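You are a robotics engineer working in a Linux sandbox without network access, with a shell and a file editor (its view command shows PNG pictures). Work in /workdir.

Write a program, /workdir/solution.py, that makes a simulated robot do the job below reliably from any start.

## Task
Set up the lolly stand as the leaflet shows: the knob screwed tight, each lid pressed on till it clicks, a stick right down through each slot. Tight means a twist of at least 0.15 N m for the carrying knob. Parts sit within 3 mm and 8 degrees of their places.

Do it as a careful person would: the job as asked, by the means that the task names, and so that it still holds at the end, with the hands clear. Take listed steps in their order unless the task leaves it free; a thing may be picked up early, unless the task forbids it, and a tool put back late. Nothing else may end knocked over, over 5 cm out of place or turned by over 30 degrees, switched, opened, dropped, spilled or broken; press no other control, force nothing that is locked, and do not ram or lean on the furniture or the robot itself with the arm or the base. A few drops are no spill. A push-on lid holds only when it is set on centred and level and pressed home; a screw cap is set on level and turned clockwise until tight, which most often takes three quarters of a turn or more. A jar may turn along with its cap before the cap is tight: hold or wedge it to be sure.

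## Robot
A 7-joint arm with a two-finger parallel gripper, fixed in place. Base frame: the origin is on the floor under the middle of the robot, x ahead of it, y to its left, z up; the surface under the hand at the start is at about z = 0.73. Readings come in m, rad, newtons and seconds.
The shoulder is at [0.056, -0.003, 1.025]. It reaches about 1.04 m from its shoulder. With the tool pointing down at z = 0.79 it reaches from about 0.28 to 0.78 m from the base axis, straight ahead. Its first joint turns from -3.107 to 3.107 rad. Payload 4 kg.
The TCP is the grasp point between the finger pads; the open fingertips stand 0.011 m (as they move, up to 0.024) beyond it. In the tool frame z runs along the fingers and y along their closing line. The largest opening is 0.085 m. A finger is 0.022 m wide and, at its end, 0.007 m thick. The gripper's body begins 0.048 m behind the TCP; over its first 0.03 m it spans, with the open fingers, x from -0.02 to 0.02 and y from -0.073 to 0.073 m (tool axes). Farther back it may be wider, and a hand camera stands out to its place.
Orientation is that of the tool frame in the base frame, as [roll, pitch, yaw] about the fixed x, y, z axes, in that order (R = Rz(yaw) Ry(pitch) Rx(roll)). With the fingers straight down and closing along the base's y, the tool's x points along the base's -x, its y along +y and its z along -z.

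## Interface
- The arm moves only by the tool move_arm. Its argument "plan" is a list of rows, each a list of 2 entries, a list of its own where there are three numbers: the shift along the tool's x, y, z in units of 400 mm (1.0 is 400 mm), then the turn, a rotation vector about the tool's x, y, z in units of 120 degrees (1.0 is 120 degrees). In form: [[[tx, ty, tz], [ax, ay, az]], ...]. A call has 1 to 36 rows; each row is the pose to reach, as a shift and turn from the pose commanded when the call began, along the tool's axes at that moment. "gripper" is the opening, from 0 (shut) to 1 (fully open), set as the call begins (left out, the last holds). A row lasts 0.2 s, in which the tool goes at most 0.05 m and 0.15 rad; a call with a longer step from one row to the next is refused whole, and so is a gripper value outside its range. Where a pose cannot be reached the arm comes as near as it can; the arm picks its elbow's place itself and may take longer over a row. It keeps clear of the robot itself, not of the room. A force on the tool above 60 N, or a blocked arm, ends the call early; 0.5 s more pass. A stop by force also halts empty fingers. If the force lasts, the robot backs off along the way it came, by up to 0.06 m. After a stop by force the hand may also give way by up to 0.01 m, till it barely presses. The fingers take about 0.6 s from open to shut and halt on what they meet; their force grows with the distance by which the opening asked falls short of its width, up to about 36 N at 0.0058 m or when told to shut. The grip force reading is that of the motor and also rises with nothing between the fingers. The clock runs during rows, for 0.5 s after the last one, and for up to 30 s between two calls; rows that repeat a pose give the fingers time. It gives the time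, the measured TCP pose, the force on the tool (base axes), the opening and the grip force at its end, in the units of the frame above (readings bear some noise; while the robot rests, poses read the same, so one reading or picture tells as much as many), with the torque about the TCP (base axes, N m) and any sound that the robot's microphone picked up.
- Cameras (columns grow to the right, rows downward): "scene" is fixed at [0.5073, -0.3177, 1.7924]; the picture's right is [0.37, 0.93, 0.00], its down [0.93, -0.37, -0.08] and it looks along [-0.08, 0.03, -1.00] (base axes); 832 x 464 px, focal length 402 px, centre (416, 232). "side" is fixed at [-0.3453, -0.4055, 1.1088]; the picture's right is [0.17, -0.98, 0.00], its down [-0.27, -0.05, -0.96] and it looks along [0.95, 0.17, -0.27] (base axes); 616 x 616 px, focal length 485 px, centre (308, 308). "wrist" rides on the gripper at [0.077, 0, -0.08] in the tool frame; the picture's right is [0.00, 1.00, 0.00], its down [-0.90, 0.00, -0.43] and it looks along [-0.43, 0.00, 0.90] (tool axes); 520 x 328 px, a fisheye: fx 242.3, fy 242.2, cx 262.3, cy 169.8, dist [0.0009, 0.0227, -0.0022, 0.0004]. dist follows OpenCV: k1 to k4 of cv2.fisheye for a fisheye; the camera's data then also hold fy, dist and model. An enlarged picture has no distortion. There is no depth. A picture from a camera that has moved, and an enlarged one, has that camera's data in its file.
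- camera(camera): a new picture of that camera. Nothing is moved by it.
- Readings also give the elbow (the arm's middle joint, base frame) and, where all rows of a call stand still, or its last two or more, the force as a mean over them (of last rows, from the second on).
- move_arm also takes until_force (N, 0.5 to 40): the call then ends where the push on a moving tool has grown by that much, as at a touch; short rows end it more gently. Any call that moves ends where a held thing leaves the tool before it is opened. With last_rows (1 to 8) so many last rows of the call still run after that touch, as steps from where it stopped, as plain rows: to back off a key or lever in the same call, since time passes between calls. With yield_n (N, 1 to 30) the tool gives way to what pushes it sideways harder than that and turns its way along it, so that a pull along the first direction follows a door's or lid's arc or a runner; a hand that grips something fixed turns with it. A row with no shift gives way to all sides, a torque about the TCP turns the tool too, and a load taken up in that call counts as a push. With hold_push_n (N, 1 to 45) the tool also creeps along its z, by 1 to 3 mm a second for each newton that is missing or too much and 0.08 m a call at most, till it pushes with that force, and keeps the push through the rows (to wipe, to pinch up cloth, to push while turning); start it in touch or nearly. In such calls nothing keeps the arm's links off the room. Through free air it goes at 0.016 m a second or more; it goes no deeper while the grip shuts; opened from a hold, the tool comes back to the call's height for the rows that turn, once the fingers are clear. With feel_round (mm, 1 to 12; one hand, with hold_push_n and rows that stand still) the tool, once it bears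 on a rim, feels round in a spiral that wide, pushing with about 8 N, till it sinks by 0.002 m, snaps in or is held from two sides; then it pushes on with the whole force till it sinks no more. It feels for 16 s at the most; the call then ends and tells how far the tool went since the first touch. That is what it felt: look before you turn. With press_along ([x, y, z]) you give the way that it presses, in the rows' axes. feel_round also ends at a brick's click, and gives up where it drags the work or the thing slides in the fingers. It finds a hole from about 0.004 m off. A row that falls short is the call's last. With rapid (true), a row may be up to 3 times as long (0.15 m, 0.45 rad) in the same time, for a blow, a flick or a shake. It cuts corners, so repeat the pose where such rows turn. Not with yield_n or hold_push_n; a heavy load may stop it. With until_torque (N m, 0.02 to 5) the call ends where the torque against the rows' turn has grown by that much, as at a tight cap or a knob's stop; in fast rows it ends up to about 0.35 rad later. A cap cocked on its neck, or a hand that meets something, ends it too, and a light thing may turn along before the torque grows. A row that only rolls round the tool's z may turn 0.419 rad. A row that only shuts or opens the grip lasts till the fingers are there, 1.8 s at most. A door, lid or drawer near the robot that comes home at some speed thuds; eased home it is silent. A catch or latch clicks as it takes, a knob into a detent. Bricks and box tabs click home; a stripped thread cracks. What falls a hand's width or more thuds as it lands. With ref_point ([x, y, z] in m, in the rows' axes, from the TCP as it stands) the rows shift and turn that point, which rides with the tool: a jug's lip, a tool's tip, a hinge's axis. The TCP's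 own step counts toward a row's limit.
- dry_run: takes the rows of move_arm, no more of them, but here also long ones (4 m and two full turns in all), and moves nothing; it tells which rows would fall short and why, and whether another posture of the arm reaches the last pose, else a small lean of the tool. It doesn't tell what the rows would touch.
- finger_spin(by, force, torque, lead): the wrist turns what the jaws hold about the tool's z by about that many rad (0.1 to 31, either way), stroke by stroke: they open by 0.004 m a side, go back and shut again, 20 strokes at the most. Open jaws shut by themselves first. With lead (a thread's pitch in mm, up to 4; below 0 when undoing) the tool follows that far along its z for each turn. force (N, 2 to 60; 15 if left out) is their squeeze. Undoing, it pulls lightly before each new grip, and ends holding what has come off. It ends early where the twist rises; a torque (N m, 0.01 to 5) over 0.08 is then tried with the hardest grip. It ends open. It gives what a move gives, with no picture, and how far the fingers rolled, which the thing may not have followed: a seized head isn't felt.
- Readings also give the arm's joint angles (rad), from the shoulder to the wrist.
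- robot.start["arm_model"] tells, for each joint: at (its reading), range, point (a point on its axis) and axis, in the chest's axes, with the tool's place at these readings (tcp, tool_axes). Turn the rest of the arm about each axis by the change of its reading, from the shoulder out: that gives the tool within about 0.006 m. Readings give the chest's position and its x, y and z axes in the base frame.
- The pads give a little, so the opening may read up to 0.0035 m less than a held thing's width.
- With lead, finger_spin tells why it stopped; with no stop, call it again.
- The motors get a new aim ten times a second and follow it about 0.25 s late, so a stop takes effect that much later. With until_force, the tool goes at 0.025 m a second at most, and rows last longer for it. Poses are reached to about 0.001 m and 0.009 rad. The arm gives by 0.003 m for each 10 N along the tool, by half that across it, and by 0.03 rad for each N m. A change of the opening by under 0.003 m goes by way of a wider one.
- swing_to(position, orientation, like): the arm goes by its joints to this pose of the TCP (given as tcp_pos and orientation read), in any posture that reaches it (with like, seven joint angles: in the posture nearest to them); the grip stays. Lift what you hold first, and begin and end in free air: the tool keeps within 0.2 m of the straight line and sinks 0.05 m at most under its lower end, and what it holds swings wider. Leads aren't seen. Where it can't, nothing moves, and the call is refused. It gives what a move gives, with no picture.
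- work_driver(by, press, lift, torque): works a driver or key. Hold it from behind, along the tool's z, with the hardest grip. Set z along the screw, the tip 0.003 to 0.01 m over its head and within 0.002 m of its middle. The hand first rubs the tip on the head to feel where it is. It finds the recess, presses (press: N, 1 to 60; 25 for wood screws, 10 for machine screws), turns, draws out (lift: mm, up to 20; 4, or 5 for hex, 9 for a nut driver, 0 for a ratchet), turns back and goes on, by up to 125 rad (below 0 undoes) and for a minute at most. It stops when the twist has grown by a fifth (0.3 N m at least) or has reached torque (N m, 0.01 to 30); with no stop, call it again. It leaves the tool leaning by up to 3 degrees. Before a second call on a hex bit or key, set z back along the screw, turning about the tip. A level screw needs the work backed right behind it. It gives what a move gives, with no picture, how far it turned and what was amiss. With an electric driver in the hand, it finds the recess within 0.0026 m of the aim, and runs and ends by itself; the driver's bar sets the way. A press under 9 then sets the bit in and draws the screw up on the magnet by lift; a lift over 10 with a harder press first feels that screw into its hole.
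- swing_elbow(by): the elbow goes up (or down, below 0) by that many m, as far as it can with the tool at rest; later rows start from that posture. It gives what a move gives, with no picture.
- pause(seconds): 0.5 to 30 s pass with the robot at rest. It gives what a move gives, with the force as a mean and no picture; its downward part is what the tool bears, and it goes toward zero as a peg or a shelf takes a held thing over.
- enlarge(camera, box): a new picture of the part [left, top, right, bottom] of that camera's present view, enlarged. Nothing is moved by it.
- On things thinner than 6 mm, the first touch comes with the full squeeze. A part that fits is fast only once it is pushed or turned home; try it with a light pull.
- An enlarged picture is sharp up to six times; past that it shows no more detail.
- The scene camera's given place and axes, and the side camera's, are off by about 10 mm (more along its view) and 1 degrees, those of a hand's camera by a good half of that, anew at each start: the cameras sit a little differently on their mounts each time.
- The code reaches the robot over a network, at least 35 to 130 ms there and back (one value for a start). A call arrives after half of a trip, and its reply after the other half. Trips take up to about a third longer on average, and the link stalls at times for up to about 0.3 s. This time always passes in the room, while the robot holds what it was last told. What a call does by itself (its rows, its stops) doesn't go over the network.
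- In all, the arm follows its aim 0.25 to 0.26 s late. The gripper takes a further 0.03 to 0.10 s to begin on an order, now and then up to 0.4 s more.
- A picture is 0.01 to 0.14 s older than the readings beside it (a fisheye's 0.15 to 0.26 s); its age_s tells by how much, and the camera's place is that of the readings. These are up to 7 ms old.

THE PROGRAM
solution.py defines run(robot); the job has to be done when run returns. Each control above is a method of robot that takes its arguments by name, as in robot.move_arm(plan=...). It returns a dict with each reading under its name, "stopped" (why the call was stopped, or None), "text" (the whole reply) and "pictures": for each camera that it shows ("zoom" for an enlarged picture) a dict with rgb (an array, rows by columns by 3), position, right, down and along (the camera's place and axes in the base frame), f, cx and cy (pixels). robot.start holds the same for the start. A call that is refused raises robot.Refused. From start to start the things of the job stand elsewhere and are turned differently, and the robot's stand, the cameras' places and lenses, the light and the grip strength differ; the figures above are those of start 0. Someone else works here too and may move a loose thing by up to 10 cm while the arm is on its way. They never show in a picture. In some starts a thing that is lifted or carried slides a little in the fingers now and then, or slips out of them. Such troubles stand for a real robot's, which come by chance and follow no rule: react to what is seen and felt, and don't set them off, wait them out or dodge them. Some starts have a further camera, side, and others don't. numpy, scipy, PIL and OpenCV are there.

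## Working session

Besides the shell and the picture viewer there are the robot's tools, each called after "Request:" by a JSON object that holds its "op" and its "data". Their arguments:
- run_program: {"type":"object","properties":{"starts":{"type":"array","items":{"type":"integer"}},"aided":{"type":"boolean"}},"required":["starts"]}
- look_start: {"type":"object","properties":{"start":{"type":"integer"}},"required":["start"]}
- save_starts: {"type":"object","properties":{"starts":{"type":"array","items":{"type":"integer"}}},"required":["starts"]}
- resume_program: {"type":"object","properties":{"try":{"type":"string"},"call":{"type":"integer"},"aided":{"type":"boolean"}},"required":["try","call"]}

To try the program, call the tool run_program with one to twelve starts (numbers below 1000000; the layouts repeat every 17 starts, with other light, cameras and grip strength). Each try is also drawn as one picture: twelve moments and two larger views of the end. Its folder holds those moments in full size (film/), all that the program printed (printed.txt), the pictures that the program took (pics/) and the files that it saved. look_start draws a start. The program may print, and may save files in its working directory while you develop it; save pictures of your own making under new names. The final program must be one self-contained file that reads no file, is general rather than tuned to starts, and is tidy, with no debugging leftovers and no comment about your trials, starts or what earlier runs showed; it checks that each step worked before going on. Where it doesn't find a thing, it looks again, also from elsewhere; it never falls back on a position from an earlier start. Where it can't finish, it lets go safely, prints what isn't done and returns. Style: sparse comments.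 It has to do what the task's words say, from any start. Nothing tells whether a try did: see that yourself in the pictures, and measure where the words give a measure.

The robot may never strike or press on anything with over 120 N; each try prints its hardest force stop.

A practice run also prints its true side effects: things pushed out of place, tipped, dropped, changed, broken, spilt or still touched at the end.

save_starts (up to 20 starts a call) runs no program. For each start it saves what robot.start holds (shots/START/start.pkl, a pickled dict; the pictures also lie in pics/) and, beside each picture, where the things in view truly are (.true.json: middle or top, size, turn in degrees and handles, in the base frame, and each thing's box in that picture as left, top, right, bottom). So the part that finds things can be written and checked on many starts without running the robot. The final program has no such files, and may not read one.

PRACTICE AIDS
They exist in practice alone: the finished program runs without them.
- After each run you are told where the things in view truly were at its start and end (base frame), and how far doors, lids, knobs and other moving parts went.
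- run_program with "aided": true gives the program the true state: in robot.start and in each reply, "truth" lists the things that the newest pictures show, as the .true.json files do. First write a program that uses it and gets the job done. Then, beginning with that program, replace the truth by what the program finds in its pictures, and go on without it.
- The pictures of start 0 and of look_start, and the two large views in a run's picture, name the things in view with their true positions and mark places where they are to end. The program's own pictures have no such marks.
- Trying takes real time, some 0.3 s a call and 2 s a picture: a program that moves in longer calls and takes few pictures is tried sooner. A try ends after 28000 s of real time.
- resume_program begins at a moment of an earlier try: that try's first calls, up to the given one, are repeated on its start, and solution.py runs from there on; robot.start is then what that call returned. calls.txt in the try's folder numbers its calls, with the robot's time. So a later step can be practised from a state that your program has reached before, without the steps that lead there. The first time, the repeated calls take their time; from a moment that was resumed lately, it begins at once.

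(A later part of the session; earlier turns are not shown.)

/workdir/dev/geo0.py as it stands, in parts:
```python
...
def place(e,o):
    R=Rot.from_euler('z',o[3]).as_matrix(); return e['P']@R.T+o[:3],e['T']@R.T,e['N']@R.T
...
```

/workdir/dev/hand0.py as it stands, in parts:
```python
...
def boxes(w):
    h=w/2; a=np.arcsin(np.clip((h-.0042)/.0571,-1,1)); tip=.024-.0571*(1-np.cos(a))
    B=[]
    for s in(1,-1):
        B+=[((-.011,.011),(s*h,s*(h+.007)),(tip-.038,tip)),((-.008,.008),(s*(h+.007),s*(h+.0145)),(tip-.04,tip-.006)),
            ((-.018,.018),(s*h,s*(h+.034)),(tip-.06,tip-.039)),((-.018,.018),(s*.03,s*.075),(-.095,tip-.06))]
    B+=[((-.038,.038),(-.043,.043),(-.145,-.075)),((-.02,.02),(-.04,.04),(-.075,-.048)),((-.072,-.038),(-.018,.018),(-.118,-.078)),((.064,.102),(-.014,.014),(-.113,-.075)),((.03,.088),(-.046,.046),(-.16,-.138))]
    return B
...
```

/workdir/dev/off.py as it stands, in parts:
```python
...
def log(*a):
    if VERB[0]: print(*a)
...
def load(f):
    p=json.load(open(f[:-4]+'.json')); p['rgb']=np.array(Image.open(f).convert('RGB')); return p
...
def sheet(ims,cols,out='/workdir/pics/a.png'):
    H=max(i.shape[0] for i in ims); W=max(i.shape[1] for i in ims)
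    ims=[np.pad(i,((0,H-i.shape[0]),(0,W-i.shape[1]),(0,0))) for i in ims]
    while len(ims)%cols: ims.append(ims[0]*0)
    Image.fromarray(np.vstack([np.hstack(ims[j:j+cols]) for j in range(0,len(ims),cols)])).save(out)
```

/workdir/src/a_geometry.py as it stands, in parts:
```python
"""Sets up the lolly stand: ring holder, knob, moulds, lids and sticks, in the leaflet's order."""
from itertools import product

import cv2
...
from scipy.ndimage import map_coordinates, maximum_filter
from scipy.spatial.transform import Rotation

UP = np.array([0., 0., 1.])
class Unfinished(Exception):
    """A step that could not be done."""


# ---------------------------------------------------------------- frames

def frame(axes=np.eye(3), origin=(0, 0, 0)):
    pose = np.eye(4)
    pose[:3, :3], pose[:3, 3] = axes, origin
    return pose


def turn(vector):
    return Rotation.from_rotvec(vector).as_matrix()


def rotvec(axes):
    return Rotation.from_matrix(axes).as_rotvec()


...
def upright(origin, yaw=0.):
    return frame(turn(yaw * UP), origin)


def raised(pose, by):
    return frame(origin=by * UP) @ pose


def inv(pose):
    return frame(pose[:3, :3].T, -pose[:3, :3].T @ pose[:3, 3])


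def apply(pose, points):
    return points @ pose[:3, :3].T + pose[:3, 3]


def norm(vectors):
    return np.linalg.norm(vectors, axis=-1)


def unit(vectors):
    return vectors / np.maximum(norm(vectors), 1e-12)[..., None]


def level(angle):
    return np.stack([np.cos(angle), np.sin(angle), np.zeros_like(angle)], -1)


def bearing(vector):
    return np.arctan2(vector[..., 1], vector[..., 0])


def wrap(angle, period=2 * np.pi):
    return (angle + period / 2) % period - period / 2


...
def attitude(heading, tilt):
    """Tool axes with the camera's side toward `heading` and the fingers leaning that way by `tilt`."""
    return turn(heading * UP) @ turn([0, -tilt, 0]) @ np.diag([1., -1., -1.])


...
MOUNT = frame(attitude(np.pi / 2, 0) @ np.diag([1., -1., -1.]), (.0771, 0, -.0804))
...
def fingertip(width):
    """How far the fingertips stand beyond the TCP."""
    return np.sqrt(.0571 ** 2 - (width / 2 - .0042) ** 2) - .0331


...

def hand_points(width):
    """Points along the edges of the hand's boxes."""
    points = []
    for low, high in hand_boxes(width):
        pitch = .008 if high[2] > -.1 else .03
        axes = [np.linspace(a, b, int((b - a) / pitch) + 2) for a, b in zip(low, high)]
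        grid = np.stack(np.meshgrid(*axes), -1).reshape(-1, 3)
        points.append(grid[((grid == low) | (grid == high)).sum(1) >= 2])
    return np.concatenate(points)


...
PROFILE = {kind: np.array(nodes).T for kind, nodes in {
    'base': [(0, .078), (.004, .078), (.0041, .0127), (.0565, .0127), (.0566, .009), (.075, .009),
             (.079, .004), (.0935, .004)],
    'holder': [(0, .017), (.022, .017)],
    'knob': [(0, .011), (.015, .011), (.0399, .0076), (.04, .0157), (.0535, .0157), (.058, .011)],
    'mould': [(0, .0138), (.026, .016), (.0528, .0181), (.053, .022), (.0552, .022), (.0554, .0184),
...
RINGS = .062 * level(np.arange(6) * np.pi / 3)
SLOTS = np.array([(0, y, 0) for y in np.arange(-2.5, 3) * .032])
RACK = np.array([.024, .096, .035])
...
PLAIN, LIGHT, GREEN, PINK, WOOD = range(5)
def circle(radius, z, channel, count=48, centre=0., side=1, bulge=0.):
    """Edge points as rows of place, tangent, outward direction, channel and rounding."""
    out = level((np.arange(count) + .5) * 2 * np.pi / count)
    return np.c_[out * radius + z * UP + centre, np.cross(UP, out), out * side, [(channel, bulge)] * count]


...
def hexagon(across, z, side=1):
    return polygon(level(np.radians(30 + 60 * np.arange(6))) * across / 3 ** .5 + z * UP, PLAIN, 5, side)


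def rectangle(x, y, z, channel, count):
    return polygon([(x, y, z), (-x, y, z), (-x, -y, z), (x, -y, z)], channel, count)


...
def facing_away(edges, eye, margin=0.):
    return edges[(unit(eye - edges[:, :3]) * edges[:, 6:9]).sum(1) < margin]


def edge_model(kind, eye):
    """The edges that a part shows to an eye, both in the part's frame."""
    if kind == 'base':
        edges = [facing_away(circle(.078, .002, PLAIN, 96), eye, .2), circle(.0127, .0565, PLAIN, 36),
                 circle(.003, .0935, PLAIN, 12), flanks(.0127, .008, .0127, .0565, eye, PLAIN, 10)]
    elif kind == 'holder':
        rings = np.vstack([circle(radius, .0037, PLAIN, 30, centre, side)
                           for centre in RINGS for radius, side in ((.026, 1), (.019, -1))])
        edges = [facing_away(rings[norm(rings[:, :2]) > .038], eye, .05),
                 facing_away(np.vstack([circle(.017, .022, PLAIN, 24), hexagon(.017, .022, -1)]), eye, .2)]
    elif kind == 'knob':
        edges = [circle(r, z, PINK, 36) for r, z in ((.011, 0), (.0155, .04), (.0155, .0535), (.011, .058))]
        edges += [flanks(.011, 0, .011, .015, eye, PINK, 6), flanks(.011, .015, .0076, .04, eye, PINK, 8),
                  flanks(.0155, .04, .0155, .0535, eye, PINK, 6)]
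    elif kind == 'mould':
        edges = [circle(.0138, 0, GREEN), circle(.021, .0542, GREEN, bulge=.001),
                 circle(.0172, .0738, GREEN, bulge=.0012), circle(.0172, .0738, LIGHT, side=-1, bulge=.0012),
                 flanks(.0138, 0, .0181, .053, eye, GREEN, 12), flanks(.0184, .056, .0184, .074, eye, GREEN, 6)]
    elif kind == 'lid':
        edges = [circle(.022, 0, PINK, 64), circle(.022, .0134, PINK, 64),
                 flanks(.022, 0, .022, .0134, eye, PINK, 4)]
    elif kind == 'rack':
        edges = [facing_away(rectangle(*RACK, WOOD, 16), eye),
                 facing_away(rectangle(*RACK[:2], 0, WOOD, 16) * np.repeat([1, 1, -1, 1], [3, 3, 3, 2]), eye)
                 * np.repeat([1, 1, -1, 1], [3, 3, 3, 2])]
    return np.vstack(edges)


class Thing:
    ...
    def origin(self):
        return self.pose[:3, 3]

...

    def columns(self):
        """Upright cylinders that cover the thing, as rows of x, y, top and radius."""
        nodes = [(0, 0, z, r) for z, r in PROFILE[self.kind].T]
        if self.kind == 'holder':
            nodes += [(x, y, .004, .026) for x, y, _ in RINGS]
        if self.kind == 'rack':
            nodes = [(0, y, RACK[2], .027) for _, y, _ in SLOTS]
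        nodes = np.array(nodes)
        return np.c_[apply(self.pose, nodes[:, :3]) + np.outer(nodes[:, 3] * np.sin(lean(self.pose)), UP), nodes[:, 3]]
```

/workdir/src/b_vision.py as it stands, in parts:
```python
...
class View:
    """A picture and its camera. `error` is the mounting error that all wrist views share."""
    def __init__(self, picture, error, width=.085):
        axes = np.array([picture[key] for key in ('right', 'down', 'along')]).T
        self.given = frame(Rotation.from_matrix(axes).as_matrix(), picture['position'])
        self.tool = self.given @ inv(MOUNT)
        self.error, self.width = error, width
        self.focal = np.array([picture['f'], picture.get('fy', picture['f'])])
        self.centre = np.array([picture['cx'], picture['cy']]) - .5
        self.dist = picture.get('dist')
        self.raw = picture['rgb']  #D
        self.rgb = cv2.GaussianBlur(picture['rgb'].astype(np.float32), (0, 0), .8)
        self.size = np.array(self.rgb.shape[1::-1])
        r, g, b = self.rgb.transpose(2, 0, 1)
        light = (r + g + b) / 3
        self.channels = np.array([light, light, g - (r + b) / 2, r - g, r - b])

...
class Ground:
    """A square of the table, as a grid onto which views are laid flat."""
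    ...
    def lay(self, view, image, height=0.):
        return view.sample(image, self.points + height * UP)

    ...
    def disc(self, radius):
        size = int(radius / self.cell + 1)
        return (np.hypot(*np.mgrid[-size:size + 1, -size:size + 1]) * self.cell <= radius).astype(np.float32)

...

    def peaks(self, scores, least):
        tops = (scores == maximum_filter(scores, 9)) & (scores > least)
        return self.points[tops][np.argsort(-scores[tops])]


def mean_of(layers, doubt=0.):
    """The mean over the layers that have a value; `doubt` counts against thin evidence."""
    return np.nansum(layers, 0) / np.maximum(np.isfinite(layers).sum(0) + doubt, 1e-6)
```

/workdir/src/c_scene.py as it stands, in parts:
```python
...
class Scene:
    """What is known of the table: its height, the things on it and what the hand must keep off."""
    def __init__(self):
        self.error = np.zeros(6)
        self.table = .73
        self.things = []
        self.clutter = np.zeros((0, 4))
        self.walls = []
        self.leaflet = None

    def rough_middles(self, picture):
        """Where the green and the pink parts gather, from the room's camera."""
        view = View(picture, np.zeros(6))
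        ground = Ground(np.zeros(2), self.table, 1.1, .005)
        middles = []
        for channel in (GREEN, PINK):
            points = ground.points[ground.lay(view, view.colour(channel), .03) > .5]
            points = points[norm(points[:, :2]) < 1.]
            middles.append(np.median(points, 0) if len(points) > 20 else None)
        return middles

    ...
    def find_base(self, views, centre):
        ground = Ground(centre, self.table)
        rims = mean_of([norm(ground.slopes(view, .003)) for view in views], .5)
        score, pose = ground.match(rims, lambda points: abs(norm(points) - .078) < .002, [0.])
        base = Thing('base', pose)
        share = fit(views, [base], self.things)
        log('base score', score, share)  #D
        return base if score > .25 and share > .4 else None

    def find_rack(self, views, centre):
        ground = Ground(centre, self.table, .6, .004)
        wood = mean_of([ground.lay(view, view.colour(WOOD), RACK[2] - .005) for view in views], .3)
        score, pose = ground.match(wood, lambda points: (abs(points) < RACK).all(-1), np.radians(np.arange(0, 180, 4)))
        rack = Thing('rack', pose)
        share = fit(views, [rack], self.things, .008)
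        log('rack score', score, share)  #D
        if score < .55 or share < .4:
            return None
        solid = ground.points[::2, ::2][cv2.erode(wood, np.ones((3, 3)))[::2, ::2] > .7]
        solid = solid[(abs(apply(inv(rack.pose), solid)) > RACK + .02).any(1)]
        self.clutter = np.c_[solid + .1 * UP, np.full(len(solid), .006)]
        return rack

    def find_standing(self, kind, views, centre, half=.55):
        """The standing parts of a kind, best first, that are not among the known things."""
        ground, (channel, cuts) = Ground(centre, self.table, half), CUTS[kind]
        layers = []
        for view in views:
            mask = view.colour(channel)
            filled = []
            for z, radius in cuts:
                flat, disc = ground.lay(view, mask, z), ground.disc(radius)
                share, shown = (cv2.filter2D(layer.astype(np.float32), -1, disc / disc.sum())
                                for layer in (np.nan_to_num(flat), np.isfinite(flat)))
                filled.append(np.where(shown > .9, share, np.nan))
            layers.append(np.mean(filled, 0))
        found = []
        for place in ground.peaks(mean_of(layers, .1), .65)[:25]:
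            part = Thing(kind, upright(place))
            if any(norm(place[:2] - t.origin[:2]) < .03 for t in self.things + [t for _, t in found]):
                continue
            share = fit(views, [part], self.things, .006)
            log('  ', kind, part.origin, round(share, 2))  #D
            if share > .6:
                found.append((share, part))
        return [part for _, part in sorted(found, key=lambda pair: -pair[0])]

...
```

```bash
cd /workdir; python - <<'E'
import re
p='src/b_vision.py'; s=open(p).read()
s=s.replace('''    def peaks(self, scores, least):''','''    def line(self, slopes, length, angles):
        """The straight edge of that length that brightens most toward one of the angles."""
        best = (-1, None)
        grid = np.stack(np.meshgrid(np.arange(.1, .55, self.cell), np.arange(-.55, .55, .005), [0.], indexing='ij'), -1)[:, :, 0]
        for angle in angles:
            points = apply(upright(self.points.mean((0, 1)), angle), grid)
            cells = ((points - self.points[0, 0]) / self.cell)[..., 1::-1].astype(np.float32)
            local = cv2.remap((slopes @ turn(angle * UP)[:2, :2]).astype(np.float32), cells, None, cv2.INTER_LINEAR)
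            scores = cv2.blur(local[..., 0] - abs(local[..., 1]), (int(length / .005), 1), borderType=cv2.BORDER_CONSTANT)
            if scores.max() > best[0]:
                best = (scores.max(), upright(points.reshape(-1, 3)[scores.argmax()], angle))
        return best

    def peaks(self, scores, least):''')
s=s.replace("g - (r + b) / 2, r - g, r - b])","g - (r + b) / 2, r - g, g - b])")
open(p,'w').write(s)
p='src/c_scene.py'; s=open(p).read()
s=s.replace('''    def find_standing(''','''    def find_bounds(self, views, centre, outward):
        """The leaflet that leans behind the parts, and the table's sides, where walls may rise."""
        ground = Ground(centre, self.table)
        slopes = mean_of([ground.slopes(view) for view in views], .5)
        score, leaflet = ground.line(slopes, .41, outward + np.radians(np.arange(-65, 65, .5)))
        log('leaflet', score, leaflet[:3, 3], bearing(leaflet[:3, 0]))  #D
        if score > .2:
            outward = bearing(leaflet[:3, 0])
            places = np.array([(x, y, 1.1 * x) for x in np.arange(.01, .21, .02) for y in np.arange(-.22, .23, .02)])
            self.leaflet = np.c_[apply(leaflet, places), np.full(len(places), .014)]
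        sides = [ground.line(-slopes, .5, outward + np.radians(side + np.arange(-25, 25, .5))) for side in (90, -90)]
        log('walls', [(round(s, 2), p[:2, 3], bearing(p[:3, 0])) for s, p in sides])  #D
        self.walls = [pose for score, pose in sides if score > .2]

    def find_standing(''')
open(p,'w').write(s)
E
cat > dev/t9.py <<'E'
exec(open('/workdir/dev/off.py').read())
cal=pickle.load(open('dev/cal9.pkl','rb')); ims=[]
for s in cal:
    print('==',s)
    L=pickle.load(open(f'runs/009_start{s}/log.pkl','rb')); sc=Scene(); sc.error[:],sc.table,hp,C=cal[s]
    F=[View(l['pic'],sc.error) for l in L if 'dist' in l['pic']]
    sc.find_bounds(F[:4],C,bearing(C-[.06,0,0]))
    g=Ground(C,sc.table)
    im=np.nan_to_num(np.nanmedian([np.stack([g.lay(v,v.rgb[...,c]) for c in range(3)],-1) for v in F],0)).astype(np.uint8)
    px=lambda X:tuple(((X[:2]-g.points[0,0,:2])/g.cell).astype(int)[::-1])
    if sc.leaflet is not None:
        for c in sc.leaflet: cv2.circle(im,px(c),1,(255,0,0),-1)
    for w in sc.walls: cv2.line(im,px(w[:3,3]+w[:3,1]*.3),px(w[:3,3]-w[:3,1]*.3),(0,255,255))
    ims.append(im[::-1,::-1])
sheet(ims,4)
E
python dev/t9.py 2>&1 | sed 's/np.float64//g;s/np.float32//g;s/array//g' | grep -v -i -E 'warn|nanmed'
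```

```text
== 0
leaflet 0.67075557 [ 0.7166 -0.4718  0.7307] -0.8808401368571878
walls [((0.6), ([ 0.7878, -0.028 ]), (0.7859492987973968)), ((0.05), ([ 0.1635, -0.5647]), (-2.189837075852935))]
== 1
leaflet 0.63288724 [0.7964 0.013  0.7296] 0.03700618821998622
walls [((0.61), ([0.7142, 0.3881]), (1.5641692837150245)), ((0.09), ([ 1.0534, -0.2865]), (-1.8566760501938615))]
== 2
leaflet 0.6283418 [ 0.7993 -0.0288  0.7302] 0.03109551896287512
walls [((0.62), ([0.6903, 0.3883]), (1.5669852607178851)), ((0.08), ([ 1.0408, -0.5297]), (-1.5571541003519647))]
== 3
leaflet 0.6813675 [0.8044 0.1177 0.7305] -0.014999247649331414
walls [((0.62), ([0.5713, 0.4862]), (1.5645237254055369)), ((0.07), ([ 1.0485, -0.4327]), (-1.5421623431443698))]
== 5
leaflet 0.64812374 [0.796  0.0178 0.7304] 0.005813435468388507
walls [((0.58), ([0.6489, 0.387 ]), (1.576609762263285)), ((0.07), ([ 1.052 , -0.5256]), (-1.5213496600266498))]
== 6
leaflet 0.5664937 [0.8044 0.305  0.7293] -0.006549886520753113
walls [((0.57), ([0.7136, 0.6874]), (1.5816997327940865)), ((0.08), ([ 1.126 , -0.3263]), (-1.5947995058355928))]
== 7
leaflet 0.6348655 [0.7934 0.1827 0.7304] 0.017427957970834573
walls [((0.58), ([0.5613, 0.5863]), (1.5707709922457878)), ((0.14), ([ 1.0372, -0.1141]), (-1.9111608654828998))]
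== 8
leaflet 0.61703014 [0.802  0.1414 0.7309] 0.026367762468957223
walls [((0.63), ([0.5812, 0.5362]), (1.5709841504839386)), ((0.09), ([ 1.0453, -0.1908]), (-1.9807608773245216))]
== 9
leaflet 0.6276299 [0.7949 0.1697 0.7319] -0.030655611608006172
walls [((0.63), ([0.701 , 0.5378]), (1.5837739464867486)), ((0.08), ([ 1.0522, -0.3797]), (-1.5403654145831012))]
== 10
leaflet 0.68189055 [ 0.8084 -0.0017  0.7309] 0.016101440776487265
walls [((0.56), ([0.6993, 0.3885]), (1.5694444750514405)), ((0.08), ([ 1.0425, -0.5324]), (-1.563421532278381))]
== 11
leaflet 0.50271857 [0.7972 0.0721 0.7315] -0.024655593397622577
walls [((0.64), ([0.5883, 0.4388]), (1.572320672177189)), ((0.02), ([-0.0938,  0.116 ]), (-2.02305758693113))]
== 12
leaflet 0.65805054 [ 0.7035 -0.5609  0.7312] -0.7698733758082208
walls [((0.63), ([ 0.8602, -0.1708]), (0.7921963047267042)), ((0.07), ([ 0.6339, -0.9308]), (-2.750822076821785))]
```

View /workdir/pics/a.png

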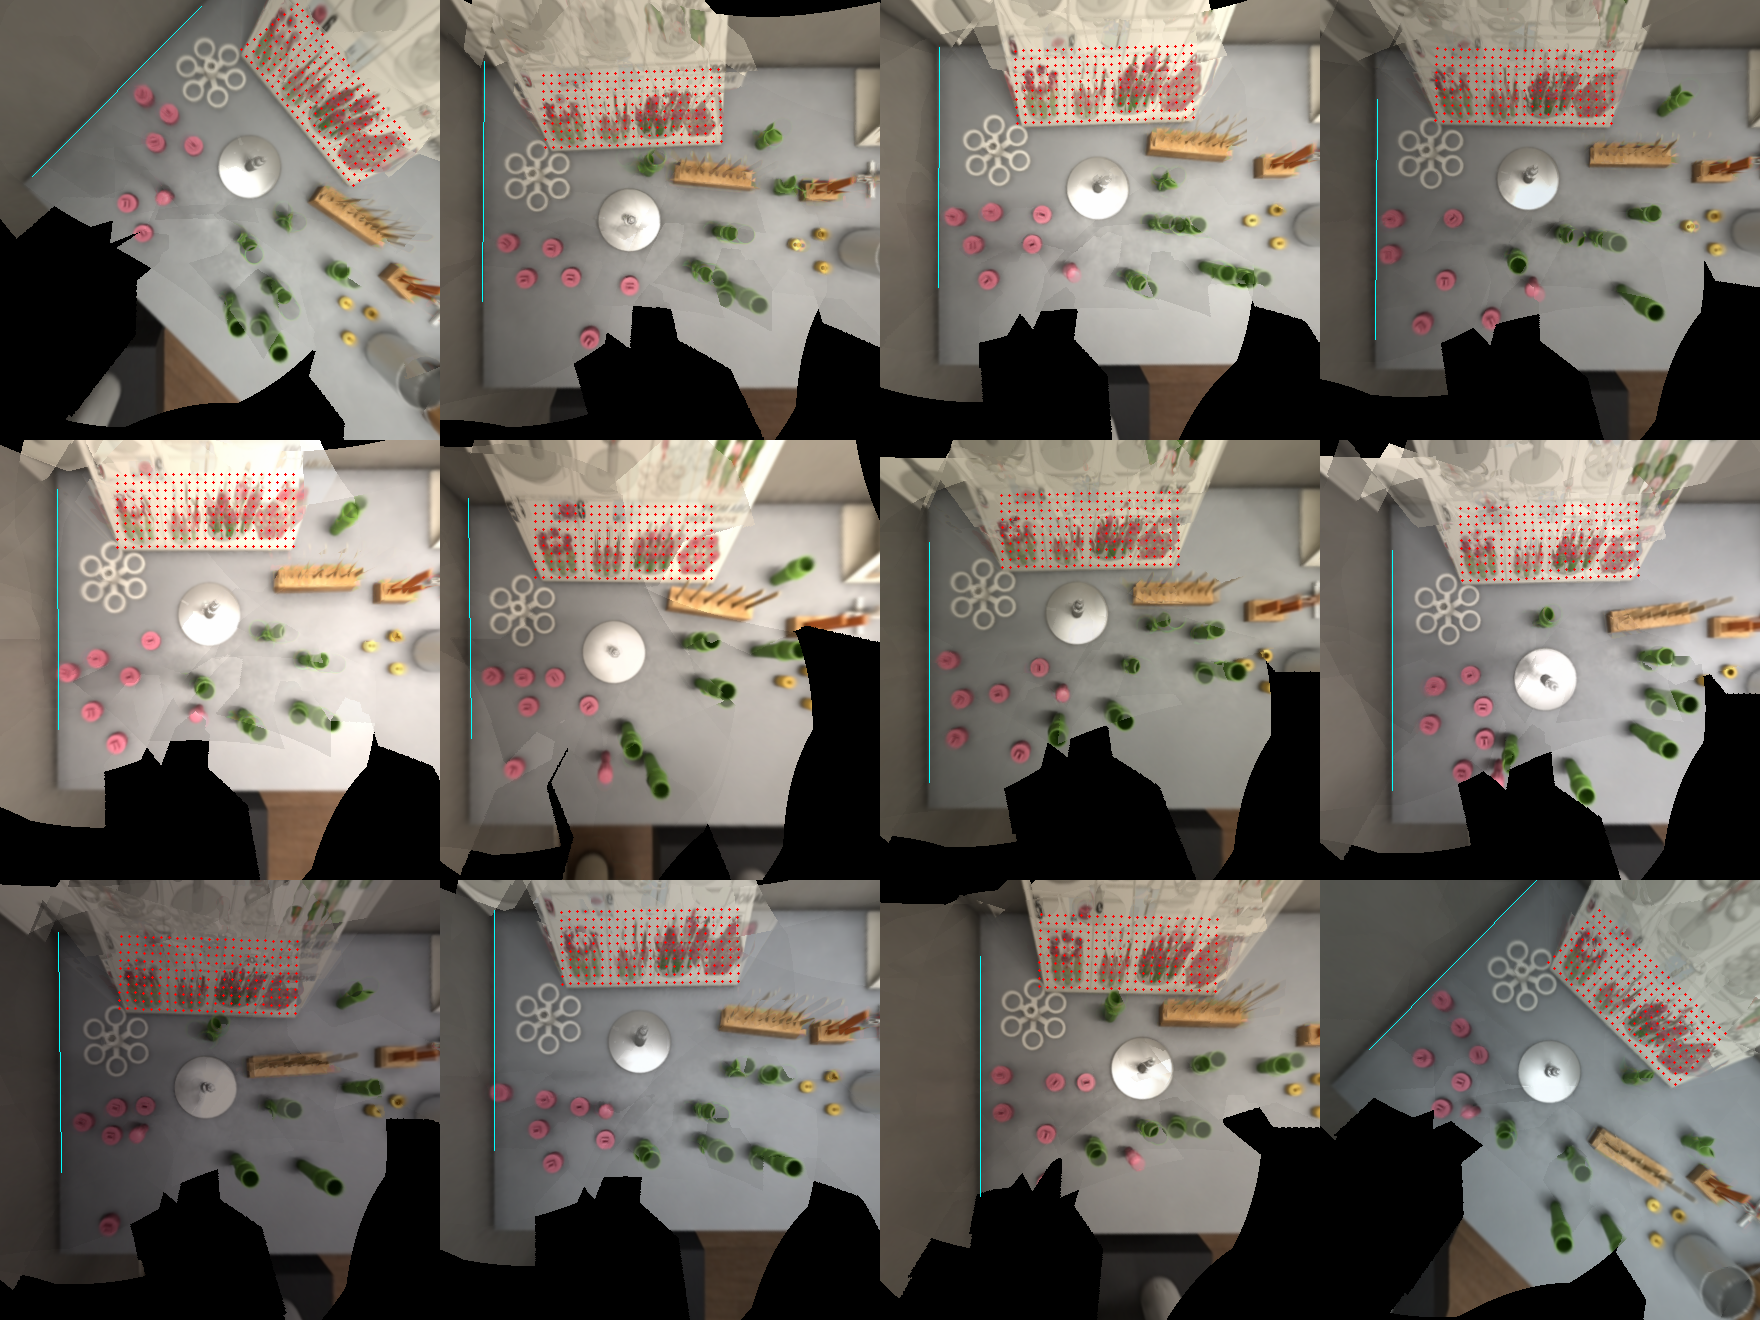

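```bash
cd /workdir; python - <<'E'
p='src/a_geometry.py'; s=open(p).read()
s=s.replace('''from itertools import product
''','''from collections import namedtuple
from itertools import product
''')
s=s.replace('''from scipy.spatial.transform''','''from scipy.spatial.distance import cdist
from scipy.spatial.transform''')
s=s.replace('''    """A step that could not be done."""
''','''    """A step that could not be done."""


class Setback(Exception):
    """A mishap that another attempt may mend."""
''')
s=s.replace('''def hand_points(width):
    """Points along the edges of the hand's boxes."""''','''def hand_points(width):
    """Points along the edges and over the lower faces of the hand's boxes."""''')
s=s.replace('''        pitch = .008 if high[2] > -.1 else .03
''','''        pitch = .01 if high[2] > -.1 else .03
''')
s=s.replace('''points.append(grid[((grid == low) | (grid == high)).sum(1) >= 2])''','''points.append(grid[(((grid == low) | (grid == high)).sum(1) >= 2) | (grid[:, 2] == high[2])])''')
s=s.replace('''    elif kind == 'rack':
        edges = [facing_away(rectangle(*RACK, WOOD, 16), eye),
                 facing_away(rectangle(*RACK[:2], 0, WOOD, 16) * np.repeat([1, 1, -1, 1], [3, 3, 3, 2]), eye)
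                 * np.repeat([1, 1, -1, 1], [3, 3, 3, 2])]
    return np.vstack(edges)
''','''    else:
        top, foot = rectangle(*RACK, WOOD, 16), rectangle(*RACK[:2], 0, WOOD, 16)
        edges = [facing_away(top, eye), foot[((eye - foot[:, :3]) * foot[:, 6:9]).sum(1) > 0]]
    return np.vstack(edges)


# The edges that tell how a part is turned.
POST_EDGES = np.vstack([hexagon(.016, .075), hexagon(.012, .079)])
SLOT_EDGES = np.vstack([rectangle(.0092, .008, .0215, PLAIN, 10), rectangle(.0092, .008, .0134, PLAIN, 10),
                        *np.split(rectangle(.0056, .0015, .0188, PLAIN, 14), 4)[::2]])
''')
s=s.replace('''    def columns(self):
        """Upright cylinders that cover the thing, as rows of x, y, top and radius."""
        nodes = [(0, 0, z, r) for z, r in PROFILE[self.kind].T]
        if self.kind == 'holder':
            nodes += [(x, y, .004, .026) for x, y, _ in RINGS]
        if self.kind == 'rack':
            nodes = [(0, y, RACK[2], .027) for _, y, _ in SLOTS]
        nodes = np.array(nodes)
        return''','''    def discs(self):
        """Level discs that outline the thing, as rows of middle and radius in its own frame."""
        if self.kind == 'rack':
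            return np.array([(0, y, RACK[2], .027) for _, y, _ in SLOTS])
        discs = [(0, 0, z, r) for z, r in PROFILE[self.kind].T]
        return np.array(discs + [(x, y, .004, .026) for x, y, _ in RINGS if self.kind == 'holder'])

    def outline(self):
        rim = level(np.arange(12) * np.pi / 6)
        return apply(self.pose, np.vstack([disc[:3] + disc[3] * rim for disc in self.discs()]))

    def columns(self):
        """Upright cylinders that cover the thing, as rows of x, y, top and radius."""
        nodes = self.discs()
        return''')
open(p,'w').write(s)

p='src/c_scene.py'; s=open(p).read()
s=s.replace("self.leaflet = None","self.leaflet = np.zeros((0, 4))")
s=s.replace("score > .25 and share > .4","score > .3 and share > .25")
s=s.replace("if score < .55 or share < .4:","if score < .5 or share < .2:")
s=s.replace('''    def rough_middles(''','''    def columns(self, *without):
        return np.vstack([self.clutter, self.leaflet, *(t.columns() for t in self.things if t not in without)])

    def wall_gap(self, points):
        return min([.015 - apply(inv(wall), points)[..., 0].max() for wall in self.walls], default=1.)

    def rough_middles(''')
s=s.replace('''            if any(norm(place[:2] - t.origin[:2]) < .03 for t in self.things + [t for _, t in found]):
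                continue
''','''            taken = np.vstack([self.leaflet[:, :3], *(t.origin for t in self.things + [t for _, t in found])])
            if norm(taken[:, :2] - place[:2]).min() < .025:
                continue
''')
open(p,'w').write(s)
E
cat > src/d_arm.py <<'E'


# ---------------------------------------------------------------- the arm

UPPER_ARM, FOREARM, WRIST_TO_TCP, REACH = .4208, .3143, .3096, .712


class Arm:
    """Moves the tool through poses in the base frame and keeps track of where it is."""

    def __init__(self, robot):
        self.robot, self.reply = robot, robot.start
        self.shoulder = np.add(robot.start['chest position'], [*robot.start['arm_model']['point'][0][:2], 0])
        self.lens = robot.start['pictures']['wrist']
        self.pose = self.measured()

    @property
    def width(self):
        return self.reply['width']

    def measured(self):
        return frame(Rotation.from_euler('xyz', self.reply['orientation']).as_matrix(), self.reply['tcp_pos'])

    def wrist(self, pose):
        """The wrist's centre, seen from the shoulder."""
        return pose[:3, 3] - WRIST_TO_TCP * pose[:3, 2] - self.shoulder

    def elbow(self, pose):
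        """The elbow at its highest, seen from the shoulder."""
        way, length = unit(self.wrist(pose)), norm(self.wrist(pose))
        along = (UPPER_ARM ** 2 - FOREARM ** 2 + length ** 2) / (2 * length)
        return way * along + unit(UP - way * way[2]) * np.sqrt(max(UPPER_ARM ** 2 - along ** 2, 0))

    def winding(self, pose, near=0.):
        """How far the hand is wound from facing away from the shoulder."""
        return near + wrap(bearing(pose[:3, 1]) + np.pi / 2 - bearing(self.wrist(pose)) - near)

    def strain(self, pose):
        """A cost for coming near the arm's limits; infinite beyond them."""
        wrist, winding = self.wrist(pose), abs(self.winding(pose))
        bend = np.arccos(np.clip(unit(wrist - self.elbow(pose)) @ pose[:3, 2], -1, 1))
        if not .26 < norm(wrist) < REACH or norm(wrist[:2]) < .15 or bend > 1.95 or winding > 2.6:
            return np.inf
        return .05 * winding ** 2 + 10 * max(norm(wrist) - .68, 0) + max(.3 - bend, 0)

    def within_reach(self, pose):
        wrist = self.wrist(pose)
        excess = norm(wrist[:2]) - np.sqrt(REACH ** 2 - wrist[2] ** 2)
        return frame(origin=-max(excess, 0) * level(bearing(wrist))) @ pose

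    def path(self, goals, step=.04):
        """Poses from here through the goals, in steps that a row can take."""
        joints = self.reply['joint angles']
        poses, wound = [self.pose], self.winding(self.pose, joints[6] + joints[4] * np.cos(joints[5]))
        for goal in goals:
            start, ends = poses[-1], (poses[-1], goal)
            first, last = (bearing(self.wrist(end)) + by for end, by in zip(ends, (wound, self.winding(goal))))
            leaning = [turn(-by * UP) @ end[:3, :3] for end, by in zip(ends, (first, last))]
            tip, shift = rotvec(leaning[0].T @ leaning[1]), goal[:3, 3] - start[:3, 3]
            least = int(max(norm(shift) / step, np.hypot(last - first, norm(tip)) / .13)) + 1
            for count in range(least, 4 * least + 9):
                leg = [self.within_reach(frame(turn((first + (last - first) * share) * UP) @ leaning[0] @ turn(tip * share),
                                               start[:3, 3] + shift * share)) for share in np.arange(1, count + 1) / count]
                if norm(np.diff([pose[:3, 3] for pose in [start, *leg]], axis=0)).max() < .048:
                    break
            if count > 1 or norm(shift) > .0001 or norm(tip) + abs(last - first) > .001:
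                poses += leg + leg[-1:]
            wound = self.winding(goal)
        return poses[1:]

    def run(self, poses, **options):
        """Follows the poses, a row each. Returns whether a touch that was asked for ended the move."""
        for first in range(0, len(poses), 36):
            steps = [inv(self.pose) @ pose for pose in poses[first:first + 36]]
            plan = [[(step[:3, 3] / .4).tolist(), (rotvec(step[:3, :3]) / np.radians(120)).tolist()] for step in steps]
            self.reply = self.robot.move_arm(plan=plan, **options)
            self.pose = self.pose @ steps[-1]
            trace(self, len(steps), options)  #D
            stopped = self.reply['stopped']
            if stopped or norm(self.pose[:3, 3] - self.reply['tcp_pos']) > .012 and 'hold_push_n' not in options:
                self.pose = self.measured()
                if not stopped or 'asked' not in stopped:
                    raise Setback(stopped or 'the arm fell short')
                return True
        return False

    def move(self, *goals, step=.04, **options):
        poses = self.path(goals, step) or [self.pose]
        return self.run(poses + poses[-1:], **options)

    def feel(self, goal, force, step=.004):
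        """Goes slowly toward the goal till it meets that force. Returns whether it did."""
        return self.run(self.path([goal], step) or [self.pose], until_force=force)

    def grip(self, opening):
        self.run([self.pose] * 4, gripper=opening / .085)

    def relax(self):
        """Takes off the push that a call has left standing."""
        push = np.array(self.reply['ft_force'])[2]
        self.run([raised(self.pose, .0006 * max(push - 1, 0))] * 2)
        self.pose = self.measured()

    def raise_elbow(self):
        drift = np.array(self.reply['elbow']) - self.shoulder - self.elbow(self.pose)
        if norm(drift) > .1:
            self.reply = self.robot.swing_elbow(by=float(abs(drift[2]) + .02))
            trace(self, 'elbow', drift)  #D

    def look(self, error, *balls):
        """A view from the hand: enlarged round the balls if there are any."""
        if balls:
            middles, radii = map(np.array, zip(*balls))
            local, lens = apply(inv(self.pose @ MOUNT), middles), self.lens
            pixels = unit(local[:, :2]) * np.arctan2(norm(local[:, :2]), local[:, 2])[:, None] * lens['f']
            spans = (np.arctan(radii / norm(local)) * lens['f'])[:, None] + 12
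            low, high = (pixels - spans).min(0), (pixels + spans).max(0)
            size = np.array(lens['rgb'].shape[1::-1])
            half = int(np.clip((high - low).max() / 2, 44, size.min() / 2 - 2))
            u, v = np.clip((low + high) / 2 + (lens['cx'], lens['cy']), half + 1, size - half - 1).astype(int).tolist()
            picture = self.robot.enlarge(camera='wrist', box=[u - half, v - half, u + half, v + half])['pictures']['zoom']
        else:
            picture = self.robot.camera(camera='wrist')['pictures']['wrist']
        view = View(picture, error, self.width)
        self.pose = view.tool
        return view
E
cat > src/e_plan.py <<'E'


# ---------------------------------------------------------------- planning

# width: between the pads; low: the pads' lowest corner over the part's foot; opening: to come and go with;
# turns: in how many turns it fits its seat; entry: how far over its seat it can first touch.
Handling = namedtuple('Handling', 'width low opening turns entry tilts')
TILTS = (0, .12, .25, .38, .5, .62, .75, -.15, -.3, -.45)
HANDLING = {'holder': Handling(.034, .0065, .048, 6, .037, TILTS),
            'knob': Handling(.0315, .038, .046, 48, .007, (0,)),
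            'mould': Handling(.0368, .0575, .05, 48, .052, TILTS),
            'lid': Handling(.044, .002, .054, 2, .0105, TILTS),
            'stick': Handling(.002, .096, .016, 2, .083, TILTS)}
HEADINGS = np.arange(48) * np.pi / 24


class Seat:
    """A place for a part, fixed to the thing that carries it."""

    def __init__(self, kind, host, offset):
        self.kind, self.host, self.offset = kind, host, offset

    @property
    def pose(self):
        return self.host.pose @ self.offset


def grip_on(kind, heading, tilt):
    """The tool's pose in the frame of a standing part that it holds."""
    handling, axes, bite = HANDLING[kind], attitude(heading, tilt), .008
    contact = (handling.low + bite * np.cos(tilt) + .011 * abs(np.sin(tilt))) * UP
    return frame(axes, contact - axes[:, 2] * (fingertip(handling.width) - bite))


class Planner:
    """Chooses grips and ways that the arm reaches and that keep the hand off everything else."""

    def __init__(self, arm, scene):
        self.arm, self.scene = arm, scene

    def costs(self, poses, opening, rise, *without):
        """How awkward it is to come down to each of these poses."""
        hand, columns = hand_points(opening), self.scene.columns(*without)
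        columns = columns[norm(columns[:, :2] - poses[0][:2, 3]) < .2]
        costs = np.array([max(self.arm.strain(pose), self.arm.strain(raised(pose, rise))) for pose in poses])
        for k in np.flatnonzero(np.isfinite(costs)):
            points = apply(poses[k], hand)
            near = columns[columns[:, 2] > points[:, 2].min() - .02]
            low = points[points[:, 2] < near[:, 2].max(initial=0) + .02]
            gaps = np.maximum(cdist(low[:, :2], near[:, :2]) - near[:, 3], low[:, 2:] - near[:, 2])
            gaps = np.array([gaps.min(initial=.02), self.scene.wall_gap(points) / 2])
            costs[k] += ((.004 / gaps) ** 2).sum() if gaps.min() > .001 else np.inf
        return costs

    def table(self, kind, pose, rise, *without):
        """The cost of each tilt and heading of the hand on a part at this pose."""
        handling = HANDLING[kind]
        usable = HEADINGS[::24] if kind == 'stick' else HEADINGS
        poses = [pose @ grip_on(kind, heading, tilt) for tilt in handling.tilts for heading in usable]
        table = np.full((len(handling.tilts), len(HEADINGS)), np.inf)
        table[:, ::len(HEADINGS) // len(usable)] = self.costs(poses, handling.opening, rise, *without).reshape(len(table), -1)
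        return table + np.abs(handling.tilts)[:, None]

    def hardest(self, parts):
        """The part that leaves the least choice of grips; it is best taken while most seats are free."""
        choice = [np.exp(-self.table(part.kind, part.pose, .04, part)).sum() for part in parts]
        return parts[np.argmin(np.where(np.array(choice) > .3, choice, 1e3 - np.array(choice)))]

    def grip(self, part, seats):
        """The grip that serves best both to take the part and to set it into one of the seats."""
        handling = HANDLING[part.kind]
        setting = np.min([self.table(part.kind, seat.pose, handling.entry + .04, part) for seat in seats], 0)
        setting = np.min([np.roll(setting, k, 1) for k in range(0, len(HEADINGS), len(HEADINGS) // handling.turns)], 0)
        total = self.table(part.kind, part.pose, .04, part) + setting
        tilt, heading = np.unravel_index(total.argmin(), total.shape)
        log('grip', part.kind, part.origin, 'tilt', handling.tilts[tilt], 'heading', wrap(part.yaw + HEADINGS[heading]), 'cost', total.min(), setting[tilt, heading])  #D
        if np.isinf(total.min()):
            raise Unfinished(f'there is no room to take the {part.kind} to its place')
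        return grip_on(part.kind, HEADINGS[heading], handling.tilts[tilt])

    def seat(self, part, in_hand, seats):
        """The seat, and the turn in it, that the held part is best set into."""
        handling = HANDLING[part.kind]
        turns = [upright((0, 0, 0), yaw) for yaw in np.arange(handling.turns) * 2 * np.pi / handling.turns]
        costs = np.array([self.costs([seat.pose @ by @ inv(in_hand) for by in turns], handling.opening,
                                     handling.entry + .03, part) for seat in seats])
        log('seat costs', costs.min(1))  #D
        if np.isinf(costs.min()):
            return None, None
        which, by = np.unravel_index(costs.argmin(), costs.shape)
        return seats[which], turns[by]

    def inland(self, pose):
        """The pose, moved off the walls so far that the hand can turn."""
        for wall in self.scene.walls:
            ends = apply(inv(wall) @ pose, np.array([(0, 0, 0), (0, 0, -WRIST_TO_TCP)]))[:, 0]
            pose = frame(origin=-wall[:3, 0] * max((ends + (.14, .08)).max(), 0)) @ pose
        return pose

    def way(self, goal, opening, held=None):
        """Goals that lead up, across at a height that clears everything, and down to the goal."""
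        start, scene = self.arm.pose, self.scene
        points, columns = hand_points(opening), scene.columns(held)
        if held:
            points = np.vstack([points, apply(inv(start), held.outline())])
        height = max(start[2, 3], goal[2, 3])
        if norm(goal[:2, 3] - start[:2, 3]) > .04:
            height = max(height, *(pose[2, 3] + scene.table + .09 - apply(pose, points)[:, 2].min() for pose in (start, goal)))
        least_gap = min(.04, *(scene.wall_gap(apply(pose, points)) - .003 for pose in (start, goal)))
        detour = False
        for _ in range(5):
            ends = [raised(pose, height - pose[2, 3]) for pose in (start, goal)]
            way = [ends[0], *(map(self.inland, ends) if detour else []), ends[1]]
            swept = np.array([apply(pose, points) for pose in self.arm.path(way, .015) or [start]])
            if not detour and scene.wall_gap(swept) < least_gap:
                detour = True
                continue
            swept = swept[len(self.arm.path(way[:1], .015)):].reshape(-1, 3)
            swept = swept[swept[:, 2] < columns[:, 2].max(initial=0) + .018]
            near = cdist(swept[:, :2], columns[:, :2]) < columns[:, 3] + .012
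            lift = np.max((columns[:, 2] + .018 - swept[:, 2:])[near], initial=0)
            if lift < .002:
                break
            height += lift
        return [*way, goal]
E
```

```text
(no output)
```

```bash
cd /workdir; grep -h -B1 -A3 finger_spin runs/00[67]_start4/solution.py | head -30; grep -h spin runs/00[67]_start4/printed.txt | cut -c1-520
```

```text
    a.go(a.p,1.0,0)
    r=robot.finger_spin(by=25,force=15,torque=.06,lead=1.25); a.show('spin',r); a.sync(); a.side([*B,.83])
    a.go(a.p,1.0,0); a.grip(0)
    a.go(a.p,hold=8,hold_push_n=15,tag='push'); print(a.r['text'])
    for i in range(40):
spin 229.4 [0.6386, 0.0053, 0.8742] d [ 0.2  0.6 -1.3] F [-0.1, 0.8, 0.2] M [-0.02, 0.01, 0.02] w 0.0473 0.1 the twist at the wrist rose to the torque asked for {'mean force': [0.18, -0.04, 0.04], 'fingers rolled': 8.901, 'strokes': 5}
    r=robot.finger_spin(by=25,force=15,torque=.06,lead=1.25); a.show('spin',r); a.sync(); a.side([*B,.83])
```

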